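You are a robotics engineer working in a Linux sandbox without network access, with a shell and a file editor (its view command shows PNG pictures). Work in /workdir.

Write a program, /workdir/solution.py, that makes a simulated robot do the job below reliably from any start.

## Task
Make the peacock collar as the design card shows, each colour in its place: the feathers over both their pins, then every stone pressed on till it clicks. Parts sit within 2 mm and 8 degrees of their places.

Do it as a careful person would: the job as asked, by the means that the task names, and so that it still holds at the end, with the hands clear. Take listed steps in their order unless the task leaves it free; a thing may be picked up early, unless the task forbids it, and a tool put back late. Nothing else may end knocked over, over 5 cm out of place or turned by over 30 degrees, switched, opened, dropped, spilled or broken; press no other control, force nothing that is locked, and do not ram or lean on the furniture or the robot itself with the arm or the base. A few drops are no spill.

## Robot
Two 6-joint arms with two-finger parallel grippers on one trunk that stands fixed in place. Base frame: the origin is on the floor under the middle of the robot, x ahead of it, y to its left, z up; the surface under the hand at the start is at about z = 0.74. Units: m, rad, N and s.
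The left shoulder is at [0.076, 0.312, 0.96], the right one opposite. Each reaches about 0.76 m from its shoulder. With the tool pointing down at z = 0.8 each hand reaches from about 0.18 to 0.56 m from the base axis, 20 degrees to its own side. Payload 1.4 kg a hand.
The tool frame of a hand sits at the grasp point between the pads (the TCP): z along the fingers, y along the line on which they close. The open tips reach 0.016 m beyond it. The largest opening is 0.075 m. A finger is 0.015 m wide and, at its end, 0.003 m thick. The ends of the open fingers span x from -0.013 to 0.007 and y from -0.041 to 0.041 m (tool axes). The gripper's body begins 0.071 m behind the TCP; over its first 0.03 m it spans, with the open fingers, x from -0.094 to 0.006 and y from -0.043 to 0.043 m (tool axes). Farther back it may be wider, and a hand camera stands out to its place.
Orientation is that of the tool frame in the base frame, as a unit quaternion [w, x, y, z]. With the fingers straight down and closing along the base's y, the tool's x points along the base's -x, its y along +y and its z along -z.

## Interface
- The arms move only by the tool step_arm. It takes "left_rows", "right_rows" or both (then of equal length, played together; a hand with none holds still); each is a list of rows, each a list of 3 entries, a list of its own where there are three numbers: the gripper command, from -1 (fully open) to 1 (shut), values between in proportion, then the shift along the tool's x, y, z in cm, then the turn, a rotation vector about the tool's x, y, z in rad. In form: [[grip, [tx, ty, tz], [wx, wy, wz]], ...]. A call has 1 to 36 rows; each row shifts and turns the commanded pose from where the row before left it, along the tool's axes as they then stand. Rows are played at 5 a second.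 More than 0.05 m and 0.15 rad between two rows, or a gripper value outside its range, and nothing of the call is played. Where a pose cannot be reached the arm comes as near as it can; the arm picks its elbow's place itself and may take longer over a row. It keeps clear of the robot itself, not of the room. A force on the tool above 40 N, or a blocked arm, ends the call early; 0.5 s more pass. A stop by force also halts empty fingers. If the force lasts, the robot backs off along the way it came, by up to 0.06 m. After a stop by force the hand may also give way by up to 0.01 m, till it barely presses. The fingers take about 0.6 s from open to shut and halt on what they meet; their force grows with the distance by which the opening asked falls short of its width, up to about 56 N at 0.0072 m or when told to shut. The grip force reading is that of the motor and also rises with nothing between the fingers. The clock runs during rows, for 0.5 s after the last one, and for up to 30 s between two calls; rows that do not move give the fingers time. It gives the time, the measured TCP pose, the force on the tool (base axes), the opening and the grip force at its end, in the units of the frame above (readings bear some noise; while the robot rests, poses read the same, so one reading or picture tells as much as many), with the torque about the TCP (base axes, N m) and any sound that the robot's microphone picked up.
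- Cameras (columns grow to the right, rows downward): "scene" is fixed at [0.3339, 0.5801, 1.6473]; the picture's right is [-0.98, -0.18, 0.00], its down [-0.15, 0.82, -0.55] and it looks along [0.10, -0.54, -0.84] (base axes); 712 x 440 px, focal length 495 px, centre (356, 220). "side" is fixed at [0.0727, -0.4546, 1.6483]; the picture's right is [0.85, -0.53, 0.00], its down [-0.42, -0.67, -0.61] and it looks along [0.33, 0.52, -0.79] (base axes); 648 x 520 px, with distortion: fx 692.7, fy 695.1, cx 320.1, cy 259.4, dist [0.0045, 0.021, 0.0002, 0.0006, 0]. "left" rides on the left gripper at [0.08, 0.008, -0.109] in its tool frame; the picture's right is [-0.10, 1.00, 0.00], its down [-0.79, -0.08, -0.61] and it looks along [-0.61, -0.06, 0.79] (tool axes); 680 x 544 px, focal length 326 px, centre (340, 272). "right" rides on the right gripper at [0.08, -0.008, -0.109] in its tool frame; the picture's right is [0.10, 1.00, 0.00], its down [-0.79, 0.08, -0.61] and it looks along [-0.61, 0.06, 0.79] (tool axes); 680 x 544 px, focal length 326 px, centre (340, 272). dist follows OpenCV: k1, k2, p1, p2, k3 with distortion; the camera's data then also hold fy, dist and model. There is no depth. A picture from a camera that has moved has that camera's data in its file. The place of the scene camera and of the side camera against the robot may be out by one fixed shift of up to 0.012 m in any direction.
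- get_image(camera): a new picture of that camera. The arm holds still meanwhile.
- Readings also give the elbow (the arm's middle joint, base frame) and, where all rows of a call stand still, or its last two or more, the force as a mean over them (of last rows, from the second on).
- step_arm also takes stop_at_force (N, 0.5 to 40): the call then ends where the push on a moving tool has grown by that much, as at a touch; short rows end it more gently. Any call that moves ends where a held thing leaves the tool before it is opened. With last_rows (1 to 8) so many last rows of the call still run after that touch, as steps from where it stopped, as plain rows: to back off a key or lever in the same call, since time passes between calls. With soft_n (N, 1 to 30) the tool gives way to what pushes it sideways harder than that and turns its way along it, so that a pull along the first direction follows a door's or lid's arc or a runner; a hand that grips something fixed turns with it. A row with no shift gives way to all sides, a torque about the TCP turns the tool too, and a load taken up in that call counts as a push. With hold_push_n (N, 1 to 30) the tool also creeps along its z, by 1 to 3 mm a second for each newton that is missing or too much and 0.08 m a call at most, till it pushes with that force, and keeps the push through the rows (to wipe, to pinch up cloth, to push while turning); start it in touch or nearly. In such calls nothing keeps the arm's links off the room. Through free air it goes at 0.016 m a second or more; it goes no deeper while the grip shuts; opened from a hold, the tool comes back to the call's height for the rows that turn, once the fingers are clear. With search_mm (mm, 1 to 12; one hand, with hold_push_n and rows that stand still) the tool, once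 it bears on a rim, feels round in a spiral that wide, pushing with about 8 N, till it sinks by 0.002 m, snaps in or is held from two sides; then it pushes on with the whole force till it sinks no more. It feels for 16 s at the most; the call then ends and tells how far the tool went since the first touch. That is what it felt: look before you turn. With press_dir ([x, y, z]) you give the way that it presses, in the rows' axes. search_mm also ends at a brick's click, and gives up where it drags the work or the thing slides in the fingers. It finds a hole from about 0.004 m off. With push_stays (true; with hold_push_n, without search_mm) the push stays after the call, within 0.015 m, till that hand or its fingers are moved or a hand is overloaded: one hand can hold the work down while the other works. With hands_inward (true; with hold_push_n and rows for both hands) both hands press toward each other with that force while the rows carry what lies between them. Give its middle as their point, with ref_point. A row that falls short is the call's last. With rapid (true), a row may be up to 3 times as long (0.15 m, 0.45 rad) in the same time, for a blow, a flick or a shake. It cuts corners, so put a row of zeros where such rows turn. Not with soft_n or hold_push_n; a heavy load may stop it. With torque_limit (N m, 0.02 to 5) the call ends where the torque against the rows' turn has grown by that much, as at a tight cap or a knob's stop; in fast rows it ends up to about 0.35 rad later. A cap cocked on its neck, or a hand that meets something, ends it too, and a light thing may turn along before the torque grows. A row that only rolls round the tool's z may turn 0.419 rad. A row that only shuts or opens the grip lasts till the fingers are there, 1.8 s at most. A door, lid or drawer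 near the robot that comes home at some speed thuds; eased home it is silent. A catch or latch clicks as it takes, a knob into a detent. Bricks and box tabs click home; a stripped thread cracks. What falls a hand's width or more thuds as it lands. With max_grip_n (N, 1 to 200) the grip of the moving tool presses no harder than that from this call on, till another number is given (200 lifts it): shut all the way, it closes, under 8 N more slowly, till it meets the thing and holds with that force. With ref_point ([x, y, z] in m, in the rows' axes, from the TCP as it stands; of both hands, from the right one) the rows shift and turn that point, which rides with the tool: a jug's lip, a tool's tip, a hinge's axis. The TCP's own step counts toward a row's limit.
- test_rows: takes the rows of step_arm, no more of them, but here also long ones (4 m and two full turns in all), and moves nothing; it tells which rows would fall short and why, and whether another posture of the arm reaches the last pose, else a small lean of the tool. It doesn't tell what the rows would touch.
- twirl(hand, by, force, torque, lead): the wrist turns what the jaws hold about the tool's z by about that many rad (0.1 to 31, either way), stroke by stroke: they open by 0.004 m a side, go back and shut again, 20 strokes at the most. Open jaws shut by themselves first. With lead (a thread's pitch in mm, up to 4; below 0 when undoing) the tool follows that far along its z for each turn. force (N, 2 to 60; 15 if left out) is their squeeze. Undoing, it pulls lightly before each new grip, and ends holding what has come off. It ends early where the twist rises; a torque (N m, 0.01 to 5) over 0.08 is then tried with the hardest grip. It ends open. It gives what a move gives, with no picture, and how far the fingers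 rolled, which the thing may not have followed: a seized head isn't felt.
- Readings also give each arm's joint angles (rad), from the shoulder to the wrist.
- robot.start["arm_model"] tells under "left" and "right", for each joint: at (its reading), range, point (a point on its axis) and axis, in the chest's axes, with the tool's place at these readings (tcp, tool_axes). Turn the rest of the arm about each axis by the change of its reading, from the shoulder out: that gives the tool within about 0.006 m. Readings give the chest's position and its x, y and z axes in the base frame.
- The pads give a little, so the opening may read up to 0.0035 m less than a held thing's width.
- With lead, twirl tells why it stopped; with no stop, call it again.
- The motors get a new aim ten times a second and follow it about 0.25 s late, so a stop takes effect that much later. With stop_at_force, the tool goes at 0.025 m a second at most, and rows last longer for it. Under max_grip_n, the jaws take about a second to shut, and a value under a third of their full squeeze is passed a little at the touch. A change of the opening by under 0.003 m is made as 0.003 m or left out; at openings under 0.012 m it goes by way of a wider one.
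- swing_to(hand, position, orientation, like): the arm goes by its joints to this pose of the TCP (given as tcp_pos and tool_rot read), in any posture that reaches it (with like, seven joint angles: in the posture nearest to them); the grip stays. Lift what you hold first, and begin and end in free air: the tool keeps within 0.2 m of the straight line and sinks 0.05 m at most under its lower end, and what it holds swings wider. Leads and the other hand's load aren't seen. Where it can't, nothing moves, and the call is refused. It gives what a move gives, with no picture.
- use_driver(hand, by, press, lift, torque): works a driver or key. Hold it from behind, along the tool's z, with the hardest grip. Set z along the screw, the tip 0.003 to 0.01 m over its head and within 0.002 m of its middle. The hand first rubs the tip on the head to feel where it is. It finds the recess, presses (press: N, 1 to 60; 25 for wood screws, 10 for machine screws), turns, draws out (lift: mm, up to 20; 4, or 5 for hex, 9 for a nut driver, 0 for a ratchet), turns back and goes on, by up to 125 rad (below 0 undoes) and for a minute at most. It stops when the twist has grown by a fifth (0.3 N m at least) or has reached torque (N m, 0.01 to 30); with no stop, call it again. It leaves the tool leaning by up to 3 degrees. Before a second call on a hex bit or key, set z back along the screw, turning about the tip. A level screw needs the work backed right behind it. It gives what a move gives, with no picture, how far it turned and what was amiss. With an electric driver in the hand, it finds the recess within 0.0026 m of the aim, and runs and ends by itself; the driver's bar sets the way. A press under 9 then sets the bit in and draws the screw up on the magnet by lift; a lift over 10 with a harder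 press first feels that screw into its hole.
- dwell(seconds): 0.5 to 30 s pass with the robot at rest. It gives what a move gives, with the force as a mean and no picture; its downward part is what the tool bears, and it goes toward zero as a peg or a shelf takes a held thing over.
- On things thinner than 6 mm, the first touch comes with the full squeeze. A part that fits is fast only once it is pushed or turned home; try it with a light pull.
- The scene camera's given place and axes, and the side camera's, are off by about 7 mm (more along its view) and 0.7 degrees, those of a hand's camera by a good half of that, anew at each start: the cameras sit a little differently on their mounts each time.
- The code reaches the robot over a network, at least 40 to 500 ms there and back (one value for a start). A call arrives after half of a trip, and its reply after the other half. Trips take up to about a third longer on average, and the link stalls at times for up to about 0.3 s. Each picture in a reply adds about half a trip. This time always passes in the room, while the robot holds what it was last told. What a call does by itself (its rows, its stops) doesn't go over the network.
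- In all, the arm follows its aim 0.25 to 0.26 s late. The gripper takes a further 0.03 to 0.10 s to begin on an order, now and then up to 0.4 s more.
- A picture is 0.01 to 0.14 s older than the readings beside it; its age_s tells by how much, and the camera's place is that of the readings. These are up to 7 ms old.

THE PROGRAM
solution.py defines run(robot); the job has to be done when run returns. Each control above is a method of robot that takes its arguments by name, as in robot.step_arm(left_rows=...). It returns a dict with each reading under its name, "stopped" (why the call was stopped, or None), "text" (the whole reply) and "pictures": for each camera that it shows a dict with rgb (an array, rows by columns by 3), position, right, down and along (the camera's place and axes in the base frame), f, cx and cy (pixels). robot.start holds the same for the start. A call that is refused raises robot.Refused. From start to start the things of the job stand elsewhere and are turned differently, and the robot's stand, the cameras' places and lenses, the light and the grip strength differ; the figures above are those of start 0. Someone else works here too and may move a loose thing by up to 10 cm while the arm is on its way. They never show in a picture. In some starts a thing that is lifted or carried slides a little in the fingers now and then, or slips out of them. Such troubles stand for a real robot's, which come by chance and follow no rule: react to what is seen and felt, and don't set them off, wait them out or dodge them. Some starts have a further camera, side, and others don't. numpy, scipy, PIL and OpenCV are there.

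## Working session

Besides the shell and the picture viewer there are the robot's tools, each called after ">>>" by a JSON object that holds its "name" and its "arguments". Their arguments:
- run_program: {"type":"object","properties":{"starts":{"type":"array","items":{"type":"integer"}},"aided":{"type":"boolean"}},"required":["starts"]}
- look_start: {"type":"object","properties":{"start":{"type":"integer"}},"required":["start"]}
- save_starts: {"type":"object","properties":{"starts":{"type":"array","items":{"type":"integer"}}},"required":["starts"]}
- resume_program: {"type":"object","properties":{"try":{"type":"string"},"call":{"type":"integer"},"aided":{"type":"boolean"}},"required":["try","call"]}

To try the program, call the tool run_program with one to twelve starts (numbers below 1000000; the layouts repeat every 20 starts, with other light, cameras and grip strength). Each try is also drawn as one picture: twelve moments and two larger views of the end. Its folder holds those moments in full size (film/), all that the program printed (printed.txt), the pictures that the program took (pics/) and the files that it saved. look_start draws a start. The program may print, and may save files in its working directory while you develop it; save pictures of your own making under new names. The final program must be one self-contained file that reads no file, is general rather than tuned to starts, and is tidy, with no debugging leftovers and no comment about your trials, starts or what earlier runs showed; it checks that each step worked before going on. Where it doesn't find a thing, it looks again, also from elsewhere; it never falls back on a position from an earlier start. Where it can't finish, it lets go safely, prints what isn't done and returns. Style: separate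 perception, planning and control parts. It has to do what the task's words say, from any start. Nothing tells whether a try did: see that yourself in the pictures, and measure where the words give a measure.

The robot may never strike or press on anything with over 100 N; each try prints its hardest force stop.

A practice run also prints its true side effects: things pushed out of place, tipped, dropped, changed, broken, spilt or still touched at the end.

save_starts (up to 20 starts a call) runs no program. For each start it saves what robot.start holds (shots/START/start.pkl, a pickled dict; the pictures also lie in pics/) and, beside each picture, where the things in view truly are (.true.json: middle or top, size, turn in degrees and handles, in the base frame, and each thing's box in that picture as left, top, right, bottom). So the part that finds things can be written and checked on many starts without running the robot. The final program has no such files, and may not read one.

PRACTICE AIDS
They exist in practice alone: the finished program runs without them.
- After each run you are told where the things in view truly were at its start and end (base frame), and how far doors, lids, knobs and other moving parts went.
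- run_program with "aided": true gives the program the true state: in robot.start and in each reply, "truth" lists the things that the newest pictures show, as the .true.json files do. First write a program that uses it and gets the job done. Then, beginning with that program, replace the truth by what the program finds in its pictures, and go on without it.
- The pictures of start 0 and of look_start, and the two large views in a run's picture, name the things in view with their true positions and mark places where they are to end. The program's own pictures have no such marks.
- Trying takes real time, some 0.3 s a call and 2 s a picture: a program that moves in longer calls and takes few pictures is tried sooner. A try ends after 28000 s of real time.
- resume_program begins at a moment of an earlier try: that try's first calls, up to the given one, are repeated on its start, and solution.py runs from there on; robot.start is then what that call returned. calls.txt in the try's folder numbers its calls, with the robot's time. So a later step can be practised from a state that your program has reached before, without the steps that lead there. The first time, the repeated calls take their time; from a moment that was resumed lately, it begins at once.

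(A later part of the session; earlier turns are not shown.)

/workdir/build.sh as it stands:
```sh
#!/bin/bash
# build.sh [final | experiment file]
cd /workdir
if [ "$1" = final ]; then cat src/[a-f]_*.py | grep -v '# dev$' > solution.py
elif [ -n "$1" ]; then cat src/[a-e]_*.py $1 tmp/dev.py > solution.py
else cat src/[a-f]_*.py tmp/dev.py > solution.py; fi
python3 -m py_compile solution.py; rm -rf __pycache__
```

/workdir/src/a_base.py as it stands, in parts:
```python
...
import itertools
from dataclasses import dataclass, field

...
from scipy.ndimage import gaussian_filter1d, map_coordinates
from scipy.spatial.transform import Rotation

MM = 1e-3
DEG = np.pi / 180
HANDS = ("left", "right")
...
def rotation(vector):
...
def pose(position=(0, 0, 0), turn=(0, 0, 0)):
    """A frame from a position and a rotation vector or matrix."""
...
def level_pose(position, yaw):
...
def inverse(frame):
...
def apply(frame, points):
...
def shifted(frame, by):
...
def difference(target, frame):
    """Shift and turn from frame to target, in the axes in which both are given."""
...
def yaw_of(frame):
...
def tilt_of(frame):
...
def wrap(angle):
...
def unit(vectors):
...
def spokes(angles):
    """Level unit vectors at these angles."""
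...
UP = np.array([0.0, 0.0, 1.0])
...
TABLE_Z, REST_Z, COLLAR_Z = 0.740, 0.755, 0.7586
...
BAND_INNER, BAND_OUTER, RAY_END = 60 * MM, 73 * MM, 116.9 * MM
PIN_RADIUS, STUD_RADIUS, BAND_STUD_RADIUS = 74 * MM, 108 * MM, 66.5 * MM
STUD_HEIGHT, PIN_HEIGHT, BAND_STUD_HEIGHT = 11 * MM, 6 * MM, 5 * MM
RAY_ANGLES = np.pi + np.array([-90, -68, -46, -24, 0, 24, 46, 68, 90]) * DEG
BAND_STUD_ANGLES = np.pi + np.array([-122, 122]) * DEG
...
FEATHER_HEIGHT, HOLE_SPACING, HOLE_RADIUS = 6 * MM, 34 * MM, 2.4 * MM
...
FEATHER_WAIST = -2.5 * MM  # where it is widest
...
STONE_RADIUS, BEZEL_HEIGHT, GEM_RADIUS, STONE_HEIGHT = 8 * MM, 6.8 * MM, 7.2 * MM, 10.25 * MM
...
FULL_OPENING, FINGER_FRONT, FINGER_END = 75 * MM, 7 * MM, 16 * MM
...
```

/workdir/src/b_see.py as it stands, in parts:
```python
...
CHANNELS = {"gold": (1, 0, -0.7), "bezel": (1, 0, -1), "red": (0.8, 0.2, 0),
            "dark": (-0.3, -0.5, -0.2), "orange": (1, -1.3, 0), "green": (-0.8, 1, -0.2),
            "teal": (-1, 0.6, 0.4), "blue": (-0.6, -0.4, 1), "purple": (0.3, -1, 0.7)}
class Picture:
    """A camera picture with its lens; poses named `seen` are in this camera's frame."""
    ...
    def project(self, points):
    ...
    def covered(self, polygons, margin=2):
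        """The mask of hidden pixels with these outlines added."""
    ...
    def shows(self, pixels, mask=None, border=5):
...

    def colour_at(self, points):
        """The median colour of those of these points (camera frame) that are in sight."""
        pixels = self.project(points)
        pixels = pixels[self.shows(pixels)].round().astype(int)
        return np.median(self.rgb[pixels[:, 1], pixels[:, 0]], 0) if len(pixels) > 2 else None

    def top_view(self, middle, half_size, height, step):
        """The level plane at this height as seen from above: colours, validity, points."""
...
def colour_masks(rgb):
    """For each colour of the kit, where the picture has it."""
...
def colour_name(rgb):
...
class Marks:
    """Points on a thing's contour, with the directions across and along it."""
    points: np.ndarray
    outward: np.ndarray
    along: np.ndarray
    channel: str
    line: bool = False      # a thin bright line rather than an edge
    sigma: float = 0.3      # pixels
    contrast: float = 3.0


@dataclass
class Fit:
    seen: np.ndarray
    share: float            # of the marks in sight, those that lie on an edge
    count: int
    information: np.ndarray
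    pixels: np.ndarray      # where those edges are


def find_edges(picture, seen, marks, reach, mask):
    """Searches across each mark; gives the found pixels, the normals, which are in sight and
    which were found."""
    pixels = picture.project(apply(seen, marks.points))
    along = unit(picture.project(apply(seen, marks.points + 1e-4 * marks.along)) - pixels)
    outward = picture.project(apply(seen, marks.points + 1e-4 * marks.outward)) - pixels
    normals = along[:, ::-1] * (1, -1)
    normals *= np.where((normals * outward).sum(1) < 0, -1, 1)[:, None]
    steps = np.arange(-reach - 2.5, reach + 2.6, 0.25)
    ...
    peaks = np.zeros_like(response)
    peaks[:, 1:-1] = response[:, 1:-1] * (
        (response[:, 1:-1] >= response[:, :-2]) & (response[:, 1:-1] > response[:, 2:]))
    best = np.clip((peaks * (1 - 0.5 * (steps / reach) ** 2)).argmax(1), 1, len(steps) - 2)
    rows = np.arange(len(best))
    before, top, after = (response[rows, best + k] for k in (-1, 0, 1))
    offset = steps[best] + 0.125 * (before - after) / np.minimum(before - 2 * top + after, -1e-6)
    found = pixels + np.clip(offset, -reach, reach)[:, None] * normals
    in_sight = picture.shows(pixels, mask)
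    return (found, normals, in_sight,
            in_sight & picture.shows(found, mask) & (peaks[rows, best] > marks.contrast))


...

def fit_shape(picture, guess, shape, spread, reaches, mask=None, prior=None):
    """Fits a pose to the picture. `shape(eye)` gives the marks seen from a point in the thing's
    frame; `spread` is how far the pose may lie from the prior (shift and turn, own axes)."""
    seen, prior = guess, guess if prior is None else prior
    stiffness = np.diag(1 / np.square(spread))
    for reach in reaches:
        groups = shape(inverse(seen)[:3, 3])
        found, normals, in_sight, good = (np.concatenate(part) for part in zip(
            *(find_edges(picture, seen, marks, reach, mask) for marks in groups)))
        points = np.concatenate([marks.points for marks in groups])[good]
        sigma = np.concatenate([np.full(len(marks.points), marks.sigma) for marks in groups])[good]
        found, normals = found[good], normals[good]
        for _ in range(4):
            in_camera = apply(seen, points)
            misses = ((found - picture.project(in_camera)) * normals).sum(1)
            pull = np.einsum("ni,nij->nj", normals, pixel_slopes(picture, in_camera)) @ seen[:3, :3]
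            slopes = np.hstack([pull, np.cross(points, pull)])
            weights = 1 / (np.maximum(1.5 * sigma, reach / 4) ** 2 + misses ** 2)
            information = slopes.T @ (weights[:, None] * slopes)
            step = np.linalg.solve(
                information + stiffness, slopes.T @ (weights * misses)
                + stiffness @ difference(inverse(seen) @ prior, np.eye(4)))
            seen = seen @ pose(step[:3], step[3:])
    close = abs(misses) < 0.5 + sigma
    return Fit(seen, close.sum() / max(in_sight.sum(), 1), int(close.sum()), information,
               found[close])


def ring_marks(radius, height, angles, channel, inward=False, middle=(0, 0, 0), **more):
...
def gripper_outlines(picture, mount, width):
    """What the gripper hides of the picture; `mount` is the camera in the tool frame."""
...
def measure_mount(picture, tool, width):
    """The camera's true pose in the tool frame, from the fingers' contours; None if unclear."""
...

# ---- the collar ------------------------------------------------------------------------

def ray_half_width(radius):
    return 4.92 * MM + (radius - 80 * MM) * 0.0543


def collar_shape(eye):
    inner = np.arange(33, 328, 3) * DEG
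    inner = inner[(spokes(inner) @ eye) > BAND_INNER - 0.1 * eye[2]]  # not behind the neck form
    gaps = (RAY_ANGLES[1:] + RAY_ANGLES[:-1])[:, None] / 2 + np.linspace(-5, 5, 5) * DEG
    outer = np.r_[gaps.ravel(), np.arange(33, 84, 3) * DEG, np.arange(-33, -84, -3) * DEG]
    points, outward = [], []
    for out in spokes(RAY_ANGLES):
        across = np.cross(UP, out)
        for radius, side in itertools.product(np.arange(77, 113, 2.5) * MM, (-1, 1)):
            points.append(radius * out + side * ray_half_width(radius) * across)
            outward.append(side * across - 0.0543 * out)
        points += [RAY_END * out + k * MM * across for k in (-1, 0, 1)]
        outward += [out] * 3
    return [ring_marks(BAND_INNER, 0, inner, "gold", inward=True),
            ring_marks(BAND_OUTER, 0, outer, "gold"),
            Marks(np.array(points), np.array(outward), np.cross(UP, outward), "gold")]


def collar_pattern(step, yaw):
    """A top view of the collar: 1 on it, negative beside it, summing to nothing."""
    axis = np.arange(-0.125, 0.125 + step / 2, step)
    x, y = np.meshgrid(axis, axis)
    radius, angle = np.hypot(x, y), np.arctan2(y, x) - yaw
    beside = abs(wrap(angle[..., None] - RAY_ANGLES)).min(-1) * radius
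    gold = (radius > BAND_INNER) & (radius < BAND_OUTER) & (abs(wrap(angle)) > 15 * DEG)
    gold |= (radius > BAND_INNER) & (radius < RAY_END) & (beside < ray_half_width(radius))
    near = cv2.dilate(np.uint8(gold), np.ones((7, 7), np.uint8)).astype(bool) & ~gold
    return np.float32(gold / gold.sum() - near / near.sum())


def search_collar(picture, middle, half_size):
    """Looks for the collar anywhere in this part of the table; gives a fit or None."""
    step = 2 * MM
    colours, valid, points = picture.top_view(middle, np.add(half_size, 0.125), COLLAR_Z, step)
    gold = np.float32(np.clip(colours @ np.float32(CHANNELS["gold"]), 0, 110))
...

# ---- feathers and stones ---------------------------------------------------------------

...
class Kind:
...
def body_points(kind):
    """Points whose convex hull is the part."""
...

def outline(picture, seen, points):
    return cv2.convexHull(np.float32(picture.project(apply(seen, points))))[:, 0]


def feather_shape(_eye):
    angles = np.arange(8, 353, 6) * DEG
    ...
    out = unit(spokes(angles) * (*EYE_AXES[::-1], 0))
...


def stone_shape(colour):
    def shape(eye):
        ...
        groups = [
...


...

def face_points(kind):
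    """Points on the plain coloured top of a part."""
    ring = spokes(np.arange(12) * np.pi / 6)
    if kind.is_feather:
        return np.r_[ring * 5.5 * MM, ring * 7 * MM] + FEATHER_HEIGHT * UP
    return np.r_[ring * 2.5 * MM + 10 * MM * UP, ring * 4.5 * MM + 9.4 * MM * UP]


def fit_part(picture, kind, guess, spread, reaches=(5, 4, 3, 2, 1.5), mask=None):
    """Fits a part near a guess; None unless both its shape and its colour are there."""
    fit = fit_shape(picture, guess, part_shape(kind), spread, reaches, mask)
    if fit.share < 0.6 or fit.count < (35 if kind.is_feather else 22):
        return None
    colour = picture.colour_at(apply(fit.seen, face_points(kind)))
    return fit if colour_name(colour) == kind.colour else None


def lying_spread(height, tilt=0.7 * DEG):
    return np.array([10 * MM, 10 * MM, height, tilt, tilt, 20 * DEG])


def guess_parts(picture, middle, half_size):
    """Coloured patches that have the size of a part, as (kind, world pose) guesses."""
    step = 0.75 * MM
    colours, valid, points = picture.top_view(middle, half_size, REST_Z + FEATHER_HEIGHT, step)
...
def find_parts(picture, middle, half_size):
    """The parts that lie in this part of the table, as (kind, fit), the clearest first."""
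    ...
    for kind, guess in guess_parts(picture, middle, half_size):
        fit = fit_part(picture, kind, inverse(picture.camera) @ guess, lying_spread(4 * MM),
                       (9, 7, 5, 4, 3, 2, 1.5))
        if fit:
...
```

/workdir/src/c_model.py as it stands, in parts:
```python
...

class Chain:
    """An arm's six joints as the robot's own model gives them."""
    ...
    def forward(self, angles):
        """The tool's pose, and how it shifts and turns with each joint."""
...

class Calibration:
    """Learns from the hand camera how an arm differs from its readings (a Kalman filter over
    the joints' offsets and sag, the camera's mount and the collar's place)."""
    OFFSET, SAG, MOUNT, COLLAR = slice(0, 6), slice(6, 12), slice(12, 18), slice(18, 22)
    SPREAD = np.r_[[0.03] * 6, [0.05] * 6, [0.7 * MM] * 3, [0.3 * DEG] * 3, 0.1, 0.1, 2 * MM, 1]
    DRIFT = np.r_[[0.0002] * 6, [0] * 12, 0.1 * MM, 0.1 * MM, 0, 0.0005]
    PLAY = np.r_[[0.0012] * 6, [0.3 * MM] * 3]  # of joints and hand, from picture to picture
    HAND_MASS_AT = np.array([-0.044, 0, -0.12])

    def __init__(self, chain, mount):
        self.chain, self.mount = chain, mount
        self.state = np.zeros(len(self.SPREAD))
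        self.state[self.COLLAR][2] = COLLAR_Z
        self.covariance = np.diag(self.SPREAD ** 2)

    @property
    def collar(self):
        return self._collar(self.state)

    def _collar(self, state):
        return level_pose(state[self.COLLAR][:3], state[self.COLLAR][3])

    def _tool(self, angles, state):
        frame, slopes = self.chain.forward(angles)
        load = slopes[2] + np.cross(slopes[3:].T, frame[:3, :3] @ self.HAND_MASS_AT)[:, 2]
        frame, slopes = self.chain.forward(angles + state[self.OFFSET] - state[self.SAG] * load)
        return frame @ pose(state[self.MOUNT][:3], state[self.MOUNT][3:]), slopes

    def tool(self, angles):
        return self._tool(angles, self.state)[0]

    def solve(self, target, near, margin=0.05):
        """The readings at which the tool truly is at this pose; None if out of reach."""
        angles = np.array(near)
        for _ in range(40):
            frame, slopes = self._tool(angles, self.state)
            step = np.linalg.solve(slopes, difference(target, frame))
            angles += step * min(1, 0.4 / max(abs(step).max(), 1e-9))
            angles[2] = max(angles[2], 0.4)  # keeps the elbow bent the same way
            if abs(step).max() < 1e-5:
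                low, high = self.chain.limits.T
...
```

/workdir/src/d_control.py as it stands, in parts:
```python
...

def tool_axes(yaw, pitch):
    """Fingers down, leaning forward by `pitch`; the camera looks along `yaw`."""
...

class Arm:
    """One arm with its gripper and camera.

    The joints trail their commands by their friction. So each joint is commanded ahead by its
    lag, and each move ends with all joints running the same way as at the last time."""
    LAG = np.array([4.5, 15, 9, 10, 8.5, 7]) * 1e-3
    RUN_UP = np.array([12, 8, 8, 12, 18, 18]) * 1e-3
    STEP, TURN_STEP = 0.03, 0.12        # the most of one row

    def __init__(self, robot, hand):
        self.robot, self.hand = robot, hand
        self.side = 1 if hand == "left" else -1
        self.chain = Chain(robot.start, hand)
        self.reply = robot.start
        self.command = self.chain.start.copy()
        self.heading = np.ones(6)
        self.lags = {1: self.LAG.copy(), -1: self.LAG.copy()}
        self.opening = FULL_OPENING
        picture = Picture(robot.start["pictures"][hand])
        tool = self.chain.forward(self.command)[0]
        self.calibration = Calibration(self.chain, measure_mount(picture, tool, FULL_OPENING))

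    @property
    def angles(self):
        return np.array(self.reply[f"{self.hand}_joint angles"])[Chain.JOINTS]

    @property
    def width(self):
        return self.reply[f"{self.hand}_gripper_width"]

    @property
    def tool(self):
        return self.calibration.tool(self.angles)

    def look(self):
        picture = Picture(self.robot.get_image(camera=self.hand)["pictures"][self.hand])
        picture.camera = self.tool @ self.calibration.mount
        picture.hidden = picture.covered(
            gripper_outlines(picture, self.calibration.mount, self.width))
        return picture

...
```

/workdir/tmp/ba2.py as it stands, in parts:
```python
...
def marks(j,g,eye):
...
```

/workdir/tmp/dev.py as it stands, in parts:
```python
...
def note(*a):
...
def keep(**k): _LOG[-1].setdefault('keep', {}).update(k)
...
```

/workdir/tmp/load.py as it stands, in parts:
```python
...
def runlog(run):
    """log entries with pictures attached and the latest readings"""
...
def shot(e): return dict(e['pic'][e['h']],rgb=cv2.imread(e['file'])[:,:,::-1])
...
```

```bash
cd /workdir && python3 - <<'E'
s=open('src/b_see.py').read()
# per-group masks
s=s.replace('''    contrast: float = 3.0

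''','''    contrast: float = 3.0
    mask: np.ndarray = None  # what hides these marks, if it is more than the gripper

''',1)
s=s.replace("def find_edges(picture, seen, marks, reach, mask):","def find_edges(picture, seen, marks, reach):")
s=s.replace('''    in_sight = picture.shows(pixels, mask)
    return (found, normals, in_sight,
            in_sight & picture.shows(found, mask) & (peaks[rows, best] > marks.contrast))''','''    in_sight = picture.shows(pixels, marks.mask)
    return (found, normals, in_sight,
            in_sight & picture.shows(found, marks.mask) & (peaks[rows, best] > marks.contrast))''')
s=s.replace("def fit_shape(picture, guess, shape, spread, reaches, mask=None, prior=None):","def fit_shape(picture, guess, shape, spread, reaches):")
s=s.replace("may lie from the prior (shift","may lie from the guess (shift").replace("    seen, prior = guess, guess if prior is None else prior\n","    seen = guess\n").replace("inverse(seen) @ prior","inverse(seen) @ guess")
s=s.replace("find_edges(picture, seen, marks, reach, mask) for","find_edges(picture, seen, marks, reach) for")
s=s.replace('''    pixels: np.ndarray      # where those edges are
''','').replace('''int(close.sum()), information,
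               found[close])''','''int(close.sum()), information)''')
s=s.replace('''    def colour_at(self, points):
        """The median colour of those of these points (camera frame) that are in sight."""
        pixels = self.project(points)
        pixels = pixels[self.shows(pixels)]''','''    def colour_at(self, pixels, mask=None):
        """The median colour of those of these pixels that are in sight."""
        pixels = pixels[self.shows(pixels, mask)]''')
a=s.index("# ---- the collar ---");b=s.index("# ---- feathers and stones")
s=s[:a]+s[b:]
a=s.index("def face_points");b=s.index("def lying_spread")
s=s[:a]+'''def face_points(kind):
    """Points on the plain coloured top of a part."""
    ring = spokes(np.arange(12) * np.pi / 6)
    if kind.is_feather:
        shaft = [(x * MM, y * MM, 0) for x in (16, 19, 22, 25, 28) for y in (-3.5, 3.5)]
        return np.r_[ring * 5.5 * MM, ring * 7 * MM, shaft] + FEATHER_HEIGHT * UP
    return np.r_[ring * 2.5 * MM + 10 * MM * UP, ring * 4.5 * MM + 9.4 * MM * UP]


def fit_part(picture, kind, guess, spread, reaches=(9, 7, 5, 4, 3, 2, 1.5), mask=None):
    """Fits a part near a guess; None unless both its shape and its colour are there."""
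    def shape(eye):
        groups = feather_marks() if kind.is_feather else stone_marks(kind.colour, eye)
        return [replace(marks, mask=mask) for marks in groups]

    fit = fit_shape(picture, guess, shape, spread, reaches)
    least_share, least_count = (0.78, 35) if kind.is_feather else (0.6, 20)
    if fit.share < least_share or fit.count < least_count:
        return None
    colour = picture.colour_at(picture.project(apply(fit.seen, face_points(kind))), mask)
    return fit if colour_name(colour) == kind.colour else None


'''+s[b:]
s=s.replace("def feather_shape(_eye):","def feather_marks():")
a=s.index("def stone_shape");b=s.index("def face_points")
s=s[:a]+'''def stone_marks(colour, eye):
    facing = np.arctan2(eye[1], eye[0])
    across = spokes(facing + np.pi / 2)
    gem = np.array([GEM_RADIUS, GEM_RADIUS, STONE_HEIGHT - BEZEL_HEIGHT])
    sight = unit((eye - BEZEL_HEIGHT * UP) / gem)
    away = np.cross(across, sight)
    away *= np.sign(away[2])
    angles = np.linspace(-80, 80, 17)[:, None] * DEG
    horizon = np.cos(angles) * away + np.sin(angles) * across
    near_side = facing + np.linspace(-82, 82, 21) * DEG
    groups = [ring_marks(GEM_RADIUS, BEZEL_HEIGHT, near_side, colour, contrast=2),
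              Marks(horizon * gem + BEZEL_HEIGHT * UP, unit(horizon / gem),
                    unit(np.cross(sight, horizon) * gem), colour, contrast=2, sigma=0.45)]
    if np.hypot(eye[0], eye[1]) > 0.35 * eye[2]:
        groups.append(ring_marks(STONE_RADIUS, 0, near_side, "bezel", contrast=2))
    return groups


'''+s[b:]
s=s.replace('''def outline(picture, seen, points):
    return cv2.convexHull(np.float32(picture.project(apply(seen, points))))[:, 0]''','''def outline(picture, kind, seen):
    return cv2.convexHull(np.float32(picture.project(apply(seen, body_points(kind)))))[:, 0]''')
s=s.replace('''lying_spread(4 * MM),
                       (9, 7, 5, 4, 3, 2, 1.5))''','lying_spread(4 * MM))')
s+='''

# ---- the collar ------------------------------------------------------------------------

def ray_half_width(radius):
    return 4.92 * MM + (radius - 80 * MM) * 0.0543


def collar_marks(eye):
    inner = np.arange(33, 328, 3) * DEG
    inner = inner[(spokes(inner) @ eye) > BAND_INNER - 0.1 * eye[2]]  # not behind the neck form
    gaps = (RAY_ANGLES[1:] + RAY_ANGLES[:-1])[:, None] / 2 + np.linspace(-5, 5, 5) * DEG
    outer = np.r_[gaps.ravel(), np.arange(33, 84, 3) * DEG, np.arange(-33, -84, -3) * DEG]
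    points, outward = [], []
    for out in spokes(RAY_ANGLES):
        across = np.cross(UP, out)
        for radius, side in itertools.product(np.arange(77, 113, 2.5) * MM, (-1, 1)):
            points.append(radius * out + side * ray_half_width(radius) * across)
            outward.append(side * across - 0.0543 * out)
        points += [RAY_END * out + k * MM * across for k in (-1, 0, 1)]
        outward += [out] * 3
    return [ring_marks(BAND_INNER, 0, inner, "gold", inward=True),
            ring_marks(BAND_OUTER, 0, outer, "gold"),
            Marks(np.array(points), np.array(outward), np.cross(UP, outward), "gold")]


def fit_collar(picture, guess, seated, rough=False):
    """Fits the collar with the parts that sit on it, given as (kind, pose on the collar)."""
    def fit_from(start, spread, reaches):
        outlines = [(kind, outline(picture, kind, start @ place)) for kind, place in seated]
        under_parts = picture.covered([line for _, line in outlines], margin=3)
        under_stones = picture.covered([line for kind, line in outlines if not kind.is_feather])
        feathers = [Marks(apply(place, marks.points[::2]), marks.outward[::2] @ place[:3, :3].T,
                          marks.along[::2] @ place[:3, :3].T, marks.channel, line=True, sigma=0.8,
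                          mask=under_stones)
                    for kind, place in seated if kind.is_feather for marks in feather_marks()[:2]]
        return fit_shape(picture, start, lambda eye: feathers + [
            replace(marks, mask=under_parts) for marks in collar_marks(eye)], spread, reaches)

    if rough:
        guess = fit_from(guess, np.r_[[20 * MM] * 3, [5 * DEG] * 3], (12, 10, 8, 6, 5, 4)).seen
    guess = fit_from(guess, np.r_[[5 * MM] * 3, [DEG] * 3], (8, 6, 4)).seen
    fit = fit_from(guess, np.r_[[5 * MM] * 3, [DEG] * 3], (3, 2, 2))
    return fit if fit.share > 0.78 and fit.count > 60 else None


def collar_pattern(step, yaw, seated):
    """A top view of the collar: positive on it, negative beside it, summing to nothing."""
    axis = np.arange(-75, 76) * step
    x, y = np.meshgrid(axis, axis)
    radius, angle = np.hypot(x, y), np.arctan2(y, x) - yaw
    beside = abs(wrap(angle[..., None] - RAY_ANGLES)).min(-1) * radius
    on = (radius > BAND_INNER) & (radius < BAND_OUTER) & (abs(wrap(angle)) > 15 * DEG)
    on = np.uint8(on | (radius > BAND_INNER) & (radius < RAY_END) & (beside < ray_half_width(radius)))
    for kind, place in seated:
        corners = apply(pose(turn=(0, 0, yaw)) @ place, body_points(kind))[:, :2] / step + 75
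        cv2.fillConvexPoly(on, cv2.convexHull(np.int32(corners.round())), 1)
    near = cv2.dilate(on, np.ones((7, 7), np.uint8)) - on
    return np.float32(on / on.sum() - near / near.sum())


def search_collar(picture, middle, half_size, seated):
    """Looks for the collar anywhere in this part of the table; gives a fit or None."""
    step = 2 * MM
    colours, valid, points = picture.top_view(middle, np.add(half_size, 75 * step), COLLAR_Z, step)
    vivid = np.maximum(colours @ np.float32(CHANNELS["gold"]), np.ptp(colours, axis=-1))
    vivid = np.float32(np.where(valid, np.clip(vivid, 0, 100), 50))
    scores, guesses = [], []
    for yaw in np.arange(-42, 43, 3) * DEG:
        _, score, _, (u, v) = cv2.minMaxLoc(
            cv2.matchTemplate(vivid, collar_pattern(step, yaw, seated), cv2.TM_CCORR))
        scores.append(score)
        guesses.append(level_pose(points[v + 75, u + 75], yaw))
    fits = [fit_collar(picture, inverse(picture.camera) @ guess, seated, rough=True)
            for k, guess in enumerate(guesses) if scores[k] >= max(8, *scores[max(k - 2, 0):k + 3])]
    fits = [fit for fit in fits if fit and fit.share > 0.85 and fit.count > 150]
    return max(fits, key=lambda fit: fit.count, default=None)


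# ---- the design card -------------------------------------------------------------------

def filled(mask):
    """The mask's patches with their holes filled, as a list of masks."""
    contours, _ = cv2.findContours(np.uint8(mask), cv2.RETR_EXTERNAL, cv2.CHAIN_APPROX_SIMPLE)
    contours = sorted(contours, key=cv2.contourArea, reverse=True)[:11]
    return [cv2.drawContours(np.zeros(mask.shape, np.uint8), [c], 0, 1, -1) for c in contours]


def read_design(picture):
    """The kinds that the card shows on the rays (feathers, then stones) and on the band, each in
    the order of the collar's angles; None if the drawing is not clear in this picture."""
    brightness = picture.rgb.min(-1)
    paper = (brightness > 0.7 * np.percentile(brightness, 97)) & (picture.hidden == 0)
    card = cv2.dilate(filled(cv2.morphologyEx(np.uint8(paper), cv2.MORPH_CLOSE,
                                              np.ones((9, 9), np.uint8)))[0], None)
    inked = np.any(list(colour_masks(picture.rgb).values()), 0) & (card > 0)
    patches = filled(cv2.morphologyEx(np.uint8(inked), cv2.MORPH_CLOSE, np.ones((3, 3), np.uint8)))
    if len(patches) < 11:
        return None
    middles = np.array([np.argwhere(patch).mean(0)[::-1] for patch in patches])
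    turn = np.arctan2(*(middles - middles.mean(0))[:, ::-1].T)
    opening = np.arctan2(*(middles[9:].mean(0) - middles.mean(0))[::-1])
    order = np.argsort((opening - turn) % (2 * np.pi))
    layout = np.r_[spokes(BAND_STUD_ANGLES[:1]) * BAND_STUD_RADIUS,
                   spokes(RAY_ANGLES) * (STUD_RADIUS - 4 * MM),
                   spokes(BAND_STUD_ANGLES[1:]) * BAND_STUD_RADIUS][:, :2]
    to_picture, _ = cv2.findHomography(layout, middles[order])

    def pixels(points):
        return cv2.perspectiveTransform(np.asarray(points)[None, :, :2], to_picture)[0]

    if to_picture is None or np.linalg.norm(pixels(layout) - middles[order], axis=1).max() > 8:
        return None
    ring = spokes(np.arange(8) * np.pi / 4) * 2.5 * MM
    feathers, stones = [], []
    for out in spokes(RAY_ANGLES):
        colour, beyond = (colour_name(picture.colour_at(pixels(ring + radius * MM * out)))
                          for radius in (89, 134))
        feathers.append(Kind("feather", colour, large=beyond == colour))
        stones.append(ring + STUD_RADIUS * out)
    stones += [ring + BAND_STUD_RADIUS * out for out in spokes(BAND_STUD_ANGLES)]
    design = feathers + [Kind("stone", colour_name(picture.colour_at(pixels(points))))
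                         for points in stones]
    return design if all(kind.colour for kind in design) else None
'''
open('src/b_see.py','w').write(s)
s=open('src/a_base.py').read()
s=s.replace("from dataclasses import dataclass, field","from dataclasses import dataclass, replace").replace("from scipy.spatial","from scipy.optimize import linear_sum_assignment\nfrom scipy.spatial")
open('src/a_base.py','w').write(s)
E
cat > tmp/t3.py <<'E'
exec(open('/workdir/tmp/load.py').read())
for run,ns in(('008',(11,13)),('009',(11,)),('010',(11,))):
    L=runlog(run)
    for n in ns:
        pic=Picture(shot(L[n-1]));d=read_design(pic);print(run,n,d and [str(k) for k in d])
E
python3 tmp/t3.py
```

```text
008 11 ['purple feather', 'green feather', 'teal feather', 'green feather', 'large blue feather', 'green feather', 'teal feather', 'green feather', 'purple feather', 'orange stone', 'blue stone', 'orange stone', 'blue stone', 'green stone', 'blue stone', 'orange stone', 'blue stone', 'orange stone', 'teal stone', 'teal stone']
008 13 ['purple feather', 'green feather', 'teal feather', 'large green feather', 'large blue feather', 'large green feather', 'large teal feather', 'large green feather', 'purple feather', 'orange stone', 'blue stone', 'orange stone', 'blue stone', 'green stone', 'blue stone', 'orange stone', 'blue stone', 'orange stone', 'teal stone', 'teal stone']
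009 11 ['purple feather', 'green feather', 'teal feather', 'green feather', 'large blue feather', 'green feather', 'teal feather', 'green feather', 'purple feather', 'orange stone', 'blue stone', 'orange stone', 'blue stone', 'green stone', 'blue stone', 'orange stone', 'blue stone', 'orange stone', 'teal stone', 'teal stone']
010 11 ['purple feather', 'green feather', 'teal feather', 'green feather', 'large blue feather', 'green feather', 'teal feather', 'green feather', 'purple feather', 'orange stone', 'blue stone', 'orange stone', 'blue stone', 'green stone', 'blue stone', 'orange stone', 'blue stone', 'orange stone', 'teal stone', 'teal stone']
```

```bash
cd /workdir && python3 - <<'E'
s=open('src/b_see.py').read()
a=s.index("    if len(patches) < 11:")
s=s[:a]+'''    patches = [np.argwhere(patch)[:, ::-1] for patch in patches]
    if len(patches) < 11 or not all(picture.shows(patch, border=2).all() for patch in patches):
        return None
    middles = np.array([patch.mean(0) for patch in patches])
    turn = np.arctan2(*(middles - middles.mean(0))[:, ::-1].T)
    opening = np.arctan2(*(middles[9:].mean(0) - middles.mean(0))[::-1])
    order = np.argsort((opening - turn) % (2 * np.pi))
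    band = spokes(BAND_STUD_ANGLES) * BAND_STUD_RADIUS
    layout = np.r_[band[:1], spokes(RAY_ANGLES) * (STUD_RADIUS - 5 * MM), band[1:]]
    to_picture, _ = cv2.findHomography(layout[:, :2].copy(), middles[order])

    def pixels(points):
        return cv2.perspectiveTransform(points[None, :, :2].copy(), to_picture)[0]

    if to_picture is None or np.linalg.norm(pixels(layout) - middles[order], axis=1).max() > 8:
        return None
    spot = spokes(np.arange(8) * np.pi / 4) * 2.5 * MM
    sizes = [len(patches[k]) / cv2.contourArea(np.float32(pixels(spot + middle)))
             for k, middle in zip(order[1:-1], layout[1:-1])]
    design = [Kind("feather", colour_name(picture.colour_at(pixels(spot + 88 * MM * out))),
                   large=bool(size > 1.22 * np.median(sizes)))
              for out, size in zip(spokes(RAY_ANGLES), sizes)]
    note("card sizes", np.array(sizes) / np.median(sizes) * 100)  # dev
    design += [Kind("stone", colour_name(picture.colour_at(pixels(spot + stud))))
               for stud in np.r_[spokes(RAY_ANGLES) * STUD_RADIUS, band]]
    return design if all(kind.colour for kind in design) else None
'''
open('src/b_see.py','w').write(s)

s=open('src/c_model.py').read()
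a=s.index("class Calibration")
s=s[:a]+'''class Calibration:
    """Learns from the hand camera how an arm differs from its readings: a Kalman filter over the
    joints' offsets and sag, the camera's mount, the collar's place, and the play that is new in
    each picture."""
    OFFSET, SAG, MOUNT, COLLAR = slice(0, 6), slice(6, 12), slice(12, 18), slice(18, 22)
    PLAY, SHIFT = slice(22, 28), slice(28, 31)
    SPREAD = np.r_[[0.03] * 6, [0.05] * 6, [0.7 * MM] * 3, [0.3 * DEG] * 3, 0.1, 0.1, 2 * MM, 1,
                   [0.0015] * 6, [0.4 * MM] * 3]
    DRIFT = np.r_[[0.0002] * 6, [0] * 12, 0.3 * MM, 0.3 * MM, 0, 0.002, [0] * 9]
    HAND_MASS_AT = np.array([-0.044, 0, -0.12])

    def __init__(self, chain, mount):
        self.chain, self.mount = chain, mount
        self.state = np.zeros(len(self.SPREAD))
        self.state[self.COLLAR][2] = COLLAR_Z
        self.covariance = np.diag(self.SPREAD ** 2)

    @property
    def collar(self):
        return self._collar(self.state)

    @property
    def rest_height(self):
        return self.state[self.COLLAR][2] + REST_Z - COLLAR_Z

    def _collar(self, state):
        return level_pose(state[self.COLLAR][:3], state[self.COLLAR][3])

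    def _tool(self, angles, state):
        frame, slopes = self.chain.forward(angles)
        load = slopes[2] + np.cross(slopes[3:].T, frame[:3, :3] @ self.HAND_MASS_AT)[:, 2]
        frame, slopes = self.chain.forward(
            angles + state[self.OFFSET] + state[self.PLAY] - state[self.SAG] * load)
        mount = pose(state[self.MOUNT][:3], state[self.MOUNT][3:])
        return shifted(frame @ mount, state[self.SHIFT]), slopes

    def tool(self, angles):
        return self._tool(angles, self.state)[0]

    def solve(self, target, near, margin=0.04):
        """The readings at which the tool truly is at this pose; None if out of reach."""
        angles = np.array(near)
        low, high = self.chain.limits.T
        for _ in range(30):
            frame, slopes = self._tool(angles, self.state)
            step = np.linalg.solve(slopes, difference(target, frame))
            angles += step * min(1, 0.4 / max(abs(step).max(), 1e-9))
            angles[ELBOW] = max(angles[ELBOW], 0.42)  # keeps it bent the same way
            if abs(step).max() < 1e-4:
                return angles if np.all((angles > low + margin) & (angles < high - margin)) else None
        return None

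    def _forget(self, indices, values):
        self.state[indices] = values
        self.covariance[indices] = self.covariance[:, indices] = 0
        self.covariance[indices, indices] = self.SPREAD[indices] ** 2

    def restart_collar(self, collar):
        """Takes the collar to be somewhere near this pose, whatever was known before."""
        self._forget(self.COLLAR.start + np.array([0, 1, 3]), (*collar[:2, 3], yaw_of(collar)))

    def learn(self, angles, collar, resting):
        """Takes in one picture: the collar's fit, and (kind, fit) of parts that lie on rests."""
        def doubt(fit, shift, turn):
            return (4 * np.linalg.inv(fit.information + 1e-3 * np.eye(6))
                    + np.diag([shift ** 2] * 3 + [turn ** 2] * 3))

        def misses(state):
            camera = self._tool(angles, state)[0] @ self.mount
            rows = [difference(inverse(self._collar(state)) @ camera @ collar.seen,
                               np.eye(4))] if collar else []
            for _, fit in resting:
                part = camera @ fit.seen
                rows.append([part[2, 3] - state[self.COLLAR][2] - REST_Z + COLLAR_Z, *part[2, 1::-1]])
            return np.concatenate(rows)

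        doubts = [doubt(collar, 0.1 * MM, 0.05 * DEG)] if collar else []
        for kind, fit in resting:
            least = (0.4 * MM, 0.2 * DEG) if kind.is_feather else (1.2 * MM, 1)
            doubts.append(np.diag(np.diag(doubt(fit, *least))[2:5]))
        if not doubts:
            return
        self._forget(np.arange(self.PLAY.start, self.SHIFT.stop), 0)
        prior, covariance = self.state, self.covariance + np.diag(self.DRIFT ** 2)
        for _ in range(4):
            here = misses(self.state)
            slopes = np.transpose([(misses(self.state + step) - here) / 1e-6
                                   for step in 1e-6 * np.eye(len(prior))])
            gain = covariance @ slopes.T @ np.linalg.inv(
                slopes @ covariance @ slopes.T + block_diag(*doubts))
            before, self.state = self.state, prior - gain @ (here + slopes @ (prior - self.state))
            if abs(self.state - before).max() < 0.005:
                break
        covariance = covariance - gain @ slopes @ covariance
        self.covariance = (covariance + covariance.T) / 2
'''
s=s.replace("class Chain:","ELBOW = 2  # its place among the six joints\n\n\nclass Chain:")
open('src/c_model.py','w').write(s)
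E
git init -q . 2>/dev/null; rm -rf .git
mv src/d_control.py src/e_control.py; rm src/e_plan.py
cat > src/d_plan.py <<'E'


# ======================================================================================
# Planning
# ======================================================================================

CARRY_Z = 0.787     # a carried part's underside, clear of the studs and of stones on them
CLEAR_Z = 0.812     # the empty hand's tool point


class Unreachable(Exception):
    pass


@dataclass(eq=False)
class Slot:
    """A place on the collar and what the card shows there."""
    name: str
    kind: Kind
    place: np.ndarray       # in the collar's frame
    stud: float             # how far its stud stands up
    filled: bool = False
    tries: int = 0

    def __str__(self):
        return f"{self.kind} on {self.name}"


@dataclass(eq=False)
class Part:
    """A loose part, as last seen."""
    kind: Kind
    pose: np.ndarray


def slots_of(design):
    rays = [(f"ray {k + 1}", level_pose(STUD_RADIUS * spokes(angle), angle + np.pi))
            for k, angle in enumerate(RAY_ANGLES)]
    places = [(name, place, STUD_HEIGHT) for name, place in rays]
    places += [(name, shifted(place, FEATHER_HEIGHT * UP), STUD_HEIGHT - FEATHER_HEIGHT)
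               for name, place in rays]
    places += [(f"the band's {side} stud", pose(BAND_STUD_RADIUS * spokes(angle)), BAND_STUD_HEIGHT)
               for side, angle in zip(HANDS, BAND_STUD_ANGLES)]
    return [Slot(name, kind, place, stud) for kind, (name, place, stud) in zip(design, places)]


def match(slots, parts, collar):
    """Pairs of a slot and a part of its kind, with the shortest ways in all."""
    ways = np.array([[np.linalg.norm((collar @ slot.place - part.pose)[:3, 3]) ** 2
                      + 100 * (part.kind != slot.kind) for part in parts] for slot in slots])
    pairs = zip(*linear_sum_assignment(ways.reshape(len(slots), len(parts))))
    return [(slots[i], parts[j]) for i, j in pairs if slots[i].kind == parts[j].kind]


def tool_axes(yaw, pitch):
    """Fingers down and leaning forward by `pitch`, with the camera looking along `yaw`."""
    return rotation((0, 0, yaw)) @ rotation((0, -pitch, 0)) @ np.diag([-1.0, 1, -1])


def grasp_pose(kind, pitch):
    """The tool in the part's frame. A feather is taken where it is widest; a stone so high on
    its rim that the fingers stay off the feather below it."""
    behind = (5 - 4 * pitch) * MM
    corner = (FEATHER_WAIST - behind, 0, 0) if kind.is_feather else (-behind, 0, 2.4 * MM)
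    axes = tool_axes(0, pitch)
    return pose(corner - axes @ (FINGER_FRONT, 0, FINGER_END), axes)


def facing(calibration, kind, frame):
    """A part's frame to work in: a round stone's is turned away from the arm's shoulder."""
    if kind.is_feather:
        return frame
    x, y, _ = frame[:3, :3].T @ (frame[:3, 3] - calibration.chain.points[0])
    return frame @ pose(turn=(0, 0, np.arctan2(y, x)))


def elbow_bend(calibration, target):
    """How far the elbow is still bent at this pose and above it; 0 if out of reach."""
    bends = []
    for height in (0, 0.045):
        angles = calibration.solve(shifted(target, height * UP), calibration.chain.start, 0.08)
        bends.append(0 if angles is None else angles[ELBOW])
    return min(bends)


def plan_grasp(calibration, kind, frames):
    """The most upright grasp with which the arm reaches a part in all these frames, or None."""
    for bend, most in ((0.9, 0.25), (0.75, 0.4), (0.62, 0.55), (0.5, 0.7)):
        for pitch in np.arange(0.1, most + 0.01, 0.05):
            grasp = grasp_pose(kind, pitch)
            if all(elbow_bend(calibration, facing(calibration, kind, frame) @ grasp) > bend
                   for frame in frames):
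                return grasp
    return None


def viewpoint(calibration, aim, distance, yaw=0.0, pitch=0.1):
    """A pose in reach from which the camera has `aim` clear of the fingers."""
    spot = calibration.mount[:3, 3] + distance * np.array([-np.sin(0.26), 0, np.cos(0.26)])
    for lean in np.arange(pitch, 1.0, 0.1):
        axes = tool_axes(yaw, lean)
        target = pose(aim - axes @ spot, axes)
        if target[2, 3] > CLEAR_Z and elbow_bend(calibration, target) > 0.8:
            return target
    raise Unreachable(f"no view of {np.round(aim, 2)}")
E
python3 - <<'E'
s=open('/workdir/src/e_control.py').read()
a=s.index("def tool_axes");b=s.index("class Arm:")
s=s[:a]+'''class Interrupted(Exception):
    """A move ended early: the hand met something or lost what it held."""


'''+s[b:]
a=s.index("class Arm:")
s=s[:a]+'''class Arm:
    """One arm with its gripper and camera.

    The joints trail their commands by their friction. So each joint is commanded ahead by its
    lag, and each move ends with a run-up that has all joints going a known way."""
    LAG = np.array([3.5, 14, 7, 10, 7.5, 6.5]) * 1e-3
    RUN_UP = np.array([12, 8, 8, 12, 18, 18]) * 1e-3
    STIFFNESS = np.array([80, 80, 80, 10, 10, 10])  # N m / rad
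    UPRIGHT_JOINTS = [0, 4, 5]                       # those that a descent hardly turns

    def __init__(self, robot, hand):
        self.robot, self.hand, self.reply = robot, hand, robot.start
        self.side = 1 if hand == "left" else -1
        self.chain = Chain(robot.start, hand)
        self.command, self.opening = self.chain.start.copy(), FULL_OPENING
        self.heading = np.ones(6)
        self.lags = {1: self.LAG.copy(), -1: self.LAG.copy()}
        self.clicked = False
        self.calibration = None

    # ---- readings ----

    @property
    def angles(self):
        return np.array(self.reply[f"{self.hand}_joint angles"])[Chain.JOINTS]

    @property
    def width(self):
        return self.reply[f"{self.hand}_gripper_width"]

    @property
    def push(self):
        return np.linalg.norm(self.reply[f"{self.hand}_ft_force"])

    @property
    def tool(self):
        return self.calibration.tool(self.angles)

    @property
    def camera(self):
        return self.tool @ self.calibration.mount

    def holds(self, kind):
        return abs(self.width + MM - kind.width) < 4 * MM

    def snapshot(self):
        return Picture(self.robot.get_image(camera=self.hand)["pictures"][self.hand])

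    def look(self):
        picture = self.snapshot()
        picture.camera = self.camera
        picture.hidden = picture.covered(
            gripper_outlines(picture, self.calibration.mount, self.width))
        return picture

    # ---- paths ----

    def solve(self, target, near):
        angles = self.calibration.solve(target, near)
        if angles is None:
            raise Unreachable(f"the {self.hand} hand does not reach {target[:3, 3].round(3)}")
        return angles

    def line(self, begin, target, step=0.03):
        """A joint path that takes the tool straight from the readings `begin` to a pose."""
        frame, path = self.calibration.tool(begin), [begin]
        change = difference(target, frame)
        count = 1 + int(max(np.linalg.norm(change[:3]) / step, np.linalg.norm(change[3:]) / 0.12))
        for part in np.linspace(0, 1, count + 1)[1:]:
            path.append(self.solve(pose(frame[:3, 3] + part * change[:3],
                                        rotation(part * change[3:]) @ frame[:3, :3]), path[-1]))
        return path[1:]

    def crossing(self, begin, target):
        """Like a line; where that would leave the arm's reach, the joints go evenly instead."""
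        try:
            return self.line(begin, target)
        except Unreachable:
            end = self.solve(target, begin)
            path = np.linspace(begin, end, 2 + int(abs(end - begin).max() / 0.08))[1:]
            lowest = min(self.calibration.tool(begin)[2, 3], target[2, 3], CLEAR_Z)
            if min(self.calibration.tool(angles)[2, 3] for angles in path) < lowest - 4 * MM:
                raise
            return list(path)

    def landing(self, target, height):
        """A joint path with a run-up, then straight down onto a pose from this far above it."""
        above = self.solve(shifted(target, height * UP), self.angles)
        path = np.array([above] + self.line(above, target, step=0.008))
        path[:, self.UPRIGHT_JOINTS] = path[-1, self.UPRIGHT_JOINTS]
        heading = np.where(path[-1] < path[0], -1, 1)
        return [path[0] - heading * (self.RUN_UP + 2e-3), path[0] - heading * self.RUN_UP, *path]

    # ---- moves ----

    def play(self, commands):
        """Plays joint commands as rows of the tool."""
        grip = float(np.clip(1 - 2 * self.opening / FULL_OPENING, -1, 1))
        rows, frame = [], self.chain.forward(self.command)[0]
        for command in commands:
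            change = difference(self.chain.forward(command)[0], frame)
            count = 1 + int(max(np.linalg.norm(change[:3]) / 0.044, np.linalg.norm(change[3:]) / 0.135))
            for angles in np.linspace(self.command, command, count + 1)[1:]:
                following = self.chain.forward(angles)[0]
                step = difference(inverse(frame) @ following, np.eye(4))
                rows.append([grip, (100 * step[:3]).tolist(), step[3:].tolist()])
                frame = following
            self.command = command
        for first in range(0, len(rows), 36):
            self.reply = self.robot.step_arm(**{f"{self.hand}_rows": rows[first:first + 36]})
            self.clicked |= any(word in str(self.reply.get("heard")) for word in ("snap", "click"))
            if self.reply.get("heard"): note("  HEARD", self.reply["heard"])  # dev
            if self.reply["stopped"] or "out of reach" in self.reply["text"]:
                reason = self.reply["stopped"] or "out of reach"
                note("STOP", self.reply["stopped"], self.reply["text"][:60], self.reply["text"][-300:])  # dev
                self.synchronise()
                raise Interrupted(reason)

    def synchronise(self):
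        """After a call that was cut short: commands the arm to where it is."""
        self.command = self.angles
        frame = self.chain.forward(self.command)[0]
        x, y, z, w = Rotation.from_matrix(frame[:3, :3]).as_quat().tolist()
        self.reply = self.robot.swing_to(hand=self.hand, position=frame[:3, 3].tolist(),
                                         orientation=[w, x, y, z],
                                         like=np.insert(self.command, 2, 0).tolist())

    def lag(self):
        return np.where(self.heading > 0, self.lags[1], -self.lags[-1])

    def follow(self, path):
        """Takes the joints' readings along this path."""
        commands, before = [], self.angles
        for angles in path:
            self.heading = np.where(abs(angles - before) > 1e-3, np.sign(angles - before), self.heading)
            commands.append(angles + self.lag())
            before = angles
        self.play(commands + commands[-1:])

    def move(self, target, clearance=0.0, height=0.012, touching=False):
        """Goes to a pose from above; on the way there the tool stays over `clearance`."""
        landing = self.landing(target, height)
        path, here, there = [self.angles], self.tool, self.calibration.tool(landing[0])
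        level = max(there[2, 3], clearance)
        rise = min(level, CLEAR_Z + 0.02) - here[2, 3]
        if rise > 3 * MM:
            path += self.line(path[-1], shifted(here, rise * UP), step=0.015)
        path += self.crossing(path[-1], shifted(there, (level - there[2, 3]) * UP))
        if level > there[2, 3] + 3 * MM:
            path += self.line(path[-1], there, step=0.02)
        self.follow(path[1:-1] + landing)
        note("  move", self.hand, "dq", (self.angles - landing[-1]) * 1e3, "dx", difference(self.tool, target)[:3] * 1e3, "lag", self.lag() * 1e3, "F", round(self.push, 1))  # dev
        keep(dq=self.angles - landing[-1], q=landing[-1], lag=self.lag(), touching=touching, hand=self.hand, travel=landing[-1] - landing[2])  # dev
        if not touching:
            trailing = np.clip(self.heading * (self.command - self.angles), 0, 2.5 * self.LAG)
            for sign, lags in self.lags.items():
                lags += 0.25 * (self.heading == sign) * (trailing - lags)

    def lift(self, height):
        self.follow(self.line(self.angles, shifted(self.tool, height * UP), step=0.01))

    def set_fingers(self, opening):
        self.opening = opening
        self.play([self.command])

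    def relax(self):
        """Stops pushing, without moving away."""
        self.play([self.angles])

    def press(self, most):
        """Pushes straight down, harder step by step, till something clicks; gives whether so."""
        angles = self.angles
        lever = -self.chain.forward(angles)[1][2]
        for force in np.arange(12, most + 1, 6):
            if self.clicked or self.push > most - 2:
                break
            command = angles + force * lever / self.STIFFNESS
            self.play([(self.command + command) / 2, command, command])
            note("  press", force, self.reply[f"{self.hand}_ft_force"], (self.angles - angles) * 1e3, difference(self.tool, self.calibration.tool(angles))[:3] * 1e3)  # dev
        self.relax()
        return self.clicked

    def park(self):
        self.opening = FULL_OPENING
        self.move(pose((0.22, 0.47 * self.side, 0.95), tool_axes(0.6 * self.side, 0.1)), CLEAR_Z)
'''
open('/workdir/src/e_control.py','w').write(s)
E
cat > src/f_job.py <<'E'


# ======================================================================================
# The job
# ======================================================================================

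PRESS_FORCE = 36    # N, the hardest push on a stone
SLOT_TRIES = 6


class GiveUp(Exception):
    pass


class Job:
    def __init__(self, robot):
        self.robot = robot
        self.arms = [Arm(robot, hand) for hand in HANDS]
        self.arm = None         # the arm at work; the other one is parked
        self.slots, self.stock = [], []
        self.held = None        # the kind in the working hand

    # ---- looking ----

    def seated(self):
        return [(slot.kind, slot.place) for slot in self.slots if slot.filled]

    def measure_camera(self, arm):
        """Finds how the hand camera is mounted, from the fingers in its picture."""
        picture = Picture(self.robot.start["pictures"][arm.hand])
        for _ in range(4):
            tool = arm.chain.forward(arm.angles)[0]
            mount = measure_mount(picture, tool, arm.width)
            if mount is not None:
                arm.calibration = Calibration(arm.chain, mount)
                return
            arm.play([arm.solve_nominal(shifted(tool, (0, 0.06 * arm.side, 0)))])
            picture = arm.snapshot()
        raise GiveUp(f"the {arm.hand} camera does not show its fingers clearly")

    def use(self, arm):
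        if self.arm not in (None, arm):
            self.arm.park()
        self.arm = arm

    def view(self, aim, distance, yaw=0.0, pitch=0.1):
        self.arm.move(viewpoint(self.arm.calibration, np.asarray(aim), distance, yaw, pitch), CLEAR_Z)
        return self.arm.look()

    def see_collar(self, picture, rough=False):
        """The collar's fit, if it is about where it was."""
        collar = self.arm.calibration.collar
        fit = fit_collar(picture, inverse(picture.camera) @ collar, self.seated(), rough)
        if fit is None:
            note("  no collar")  # dev
            return None
        change = difference(picture.camera @ fit.seen, collar)
        note("  collar", round(fit.share, 2), fit.count, rel(collar, picture.camera @ fit.seen))  # dev
        limit = 3 if rough else 1
        near = np.linalg.norm(change[:3]) < limit * 8 * MM and np.linalg.norm(change[3:]) < limit * 2 * DEG
        return fit if near else None

    def learn(self, picture, collar=None, parts=()):
        """Corrects the arm's calibration, and with it the picture's pose."""
        calibration = self.arm.calibration
        camera = calibration.collar @ inverse(collar.seen) if collar else picture.camera
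        resting = [(kind, fit) for kind, fit in parts
                   if abs((camera @ fit.seen)[2, 3] - calibration.rest_height) < 4 * MM
                   and tilt_of(camera @ fit.seen) < 2 * DEG and fit.seen[2, 3] < 0.4]
        calibration.learn(self.arm.angles, collar, resting)
        picture.camera = self.arm.camera

    def find_collar(self):
        side = self.arm.side
        for x, y in ((0.43, 0), (0.36, 0.06 * side), (0.5, 0), (0.43, -0.08 * side)):
            picture = self.view((x, y, COLLAR_Z), 0.33, -0.2 * side)
            fit = search_collar(picture, (0.45, 0), (0.2, 0.22), self.seated())
            if fit:
                self.arm.calibration.restart_collar(picture.camera @ fit.seen)
                self.learn(picture, fit)
                note("found collar", self.arm.hand, fit.share, fit.count, rel(np.eye(4), self.arm.calibration.collar))  # dev
                return
        raise GiveUp("the collar is not to be found")

    def calibrate(self):
        """Looks at the collar from several sides."""
        self.find_collar()
        side = self.arm.side
        for aim, distance, yaw, pitch in (((-0.03, 0, 0), 0.25, 0, 0.45),
                                          ((-0.02, 0.04 * side, 0), 0.21, -1.1 * side, 0.1),
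                                          ((-0.05, 0, 0), 0.2, 0.1 * side, 0.1)):
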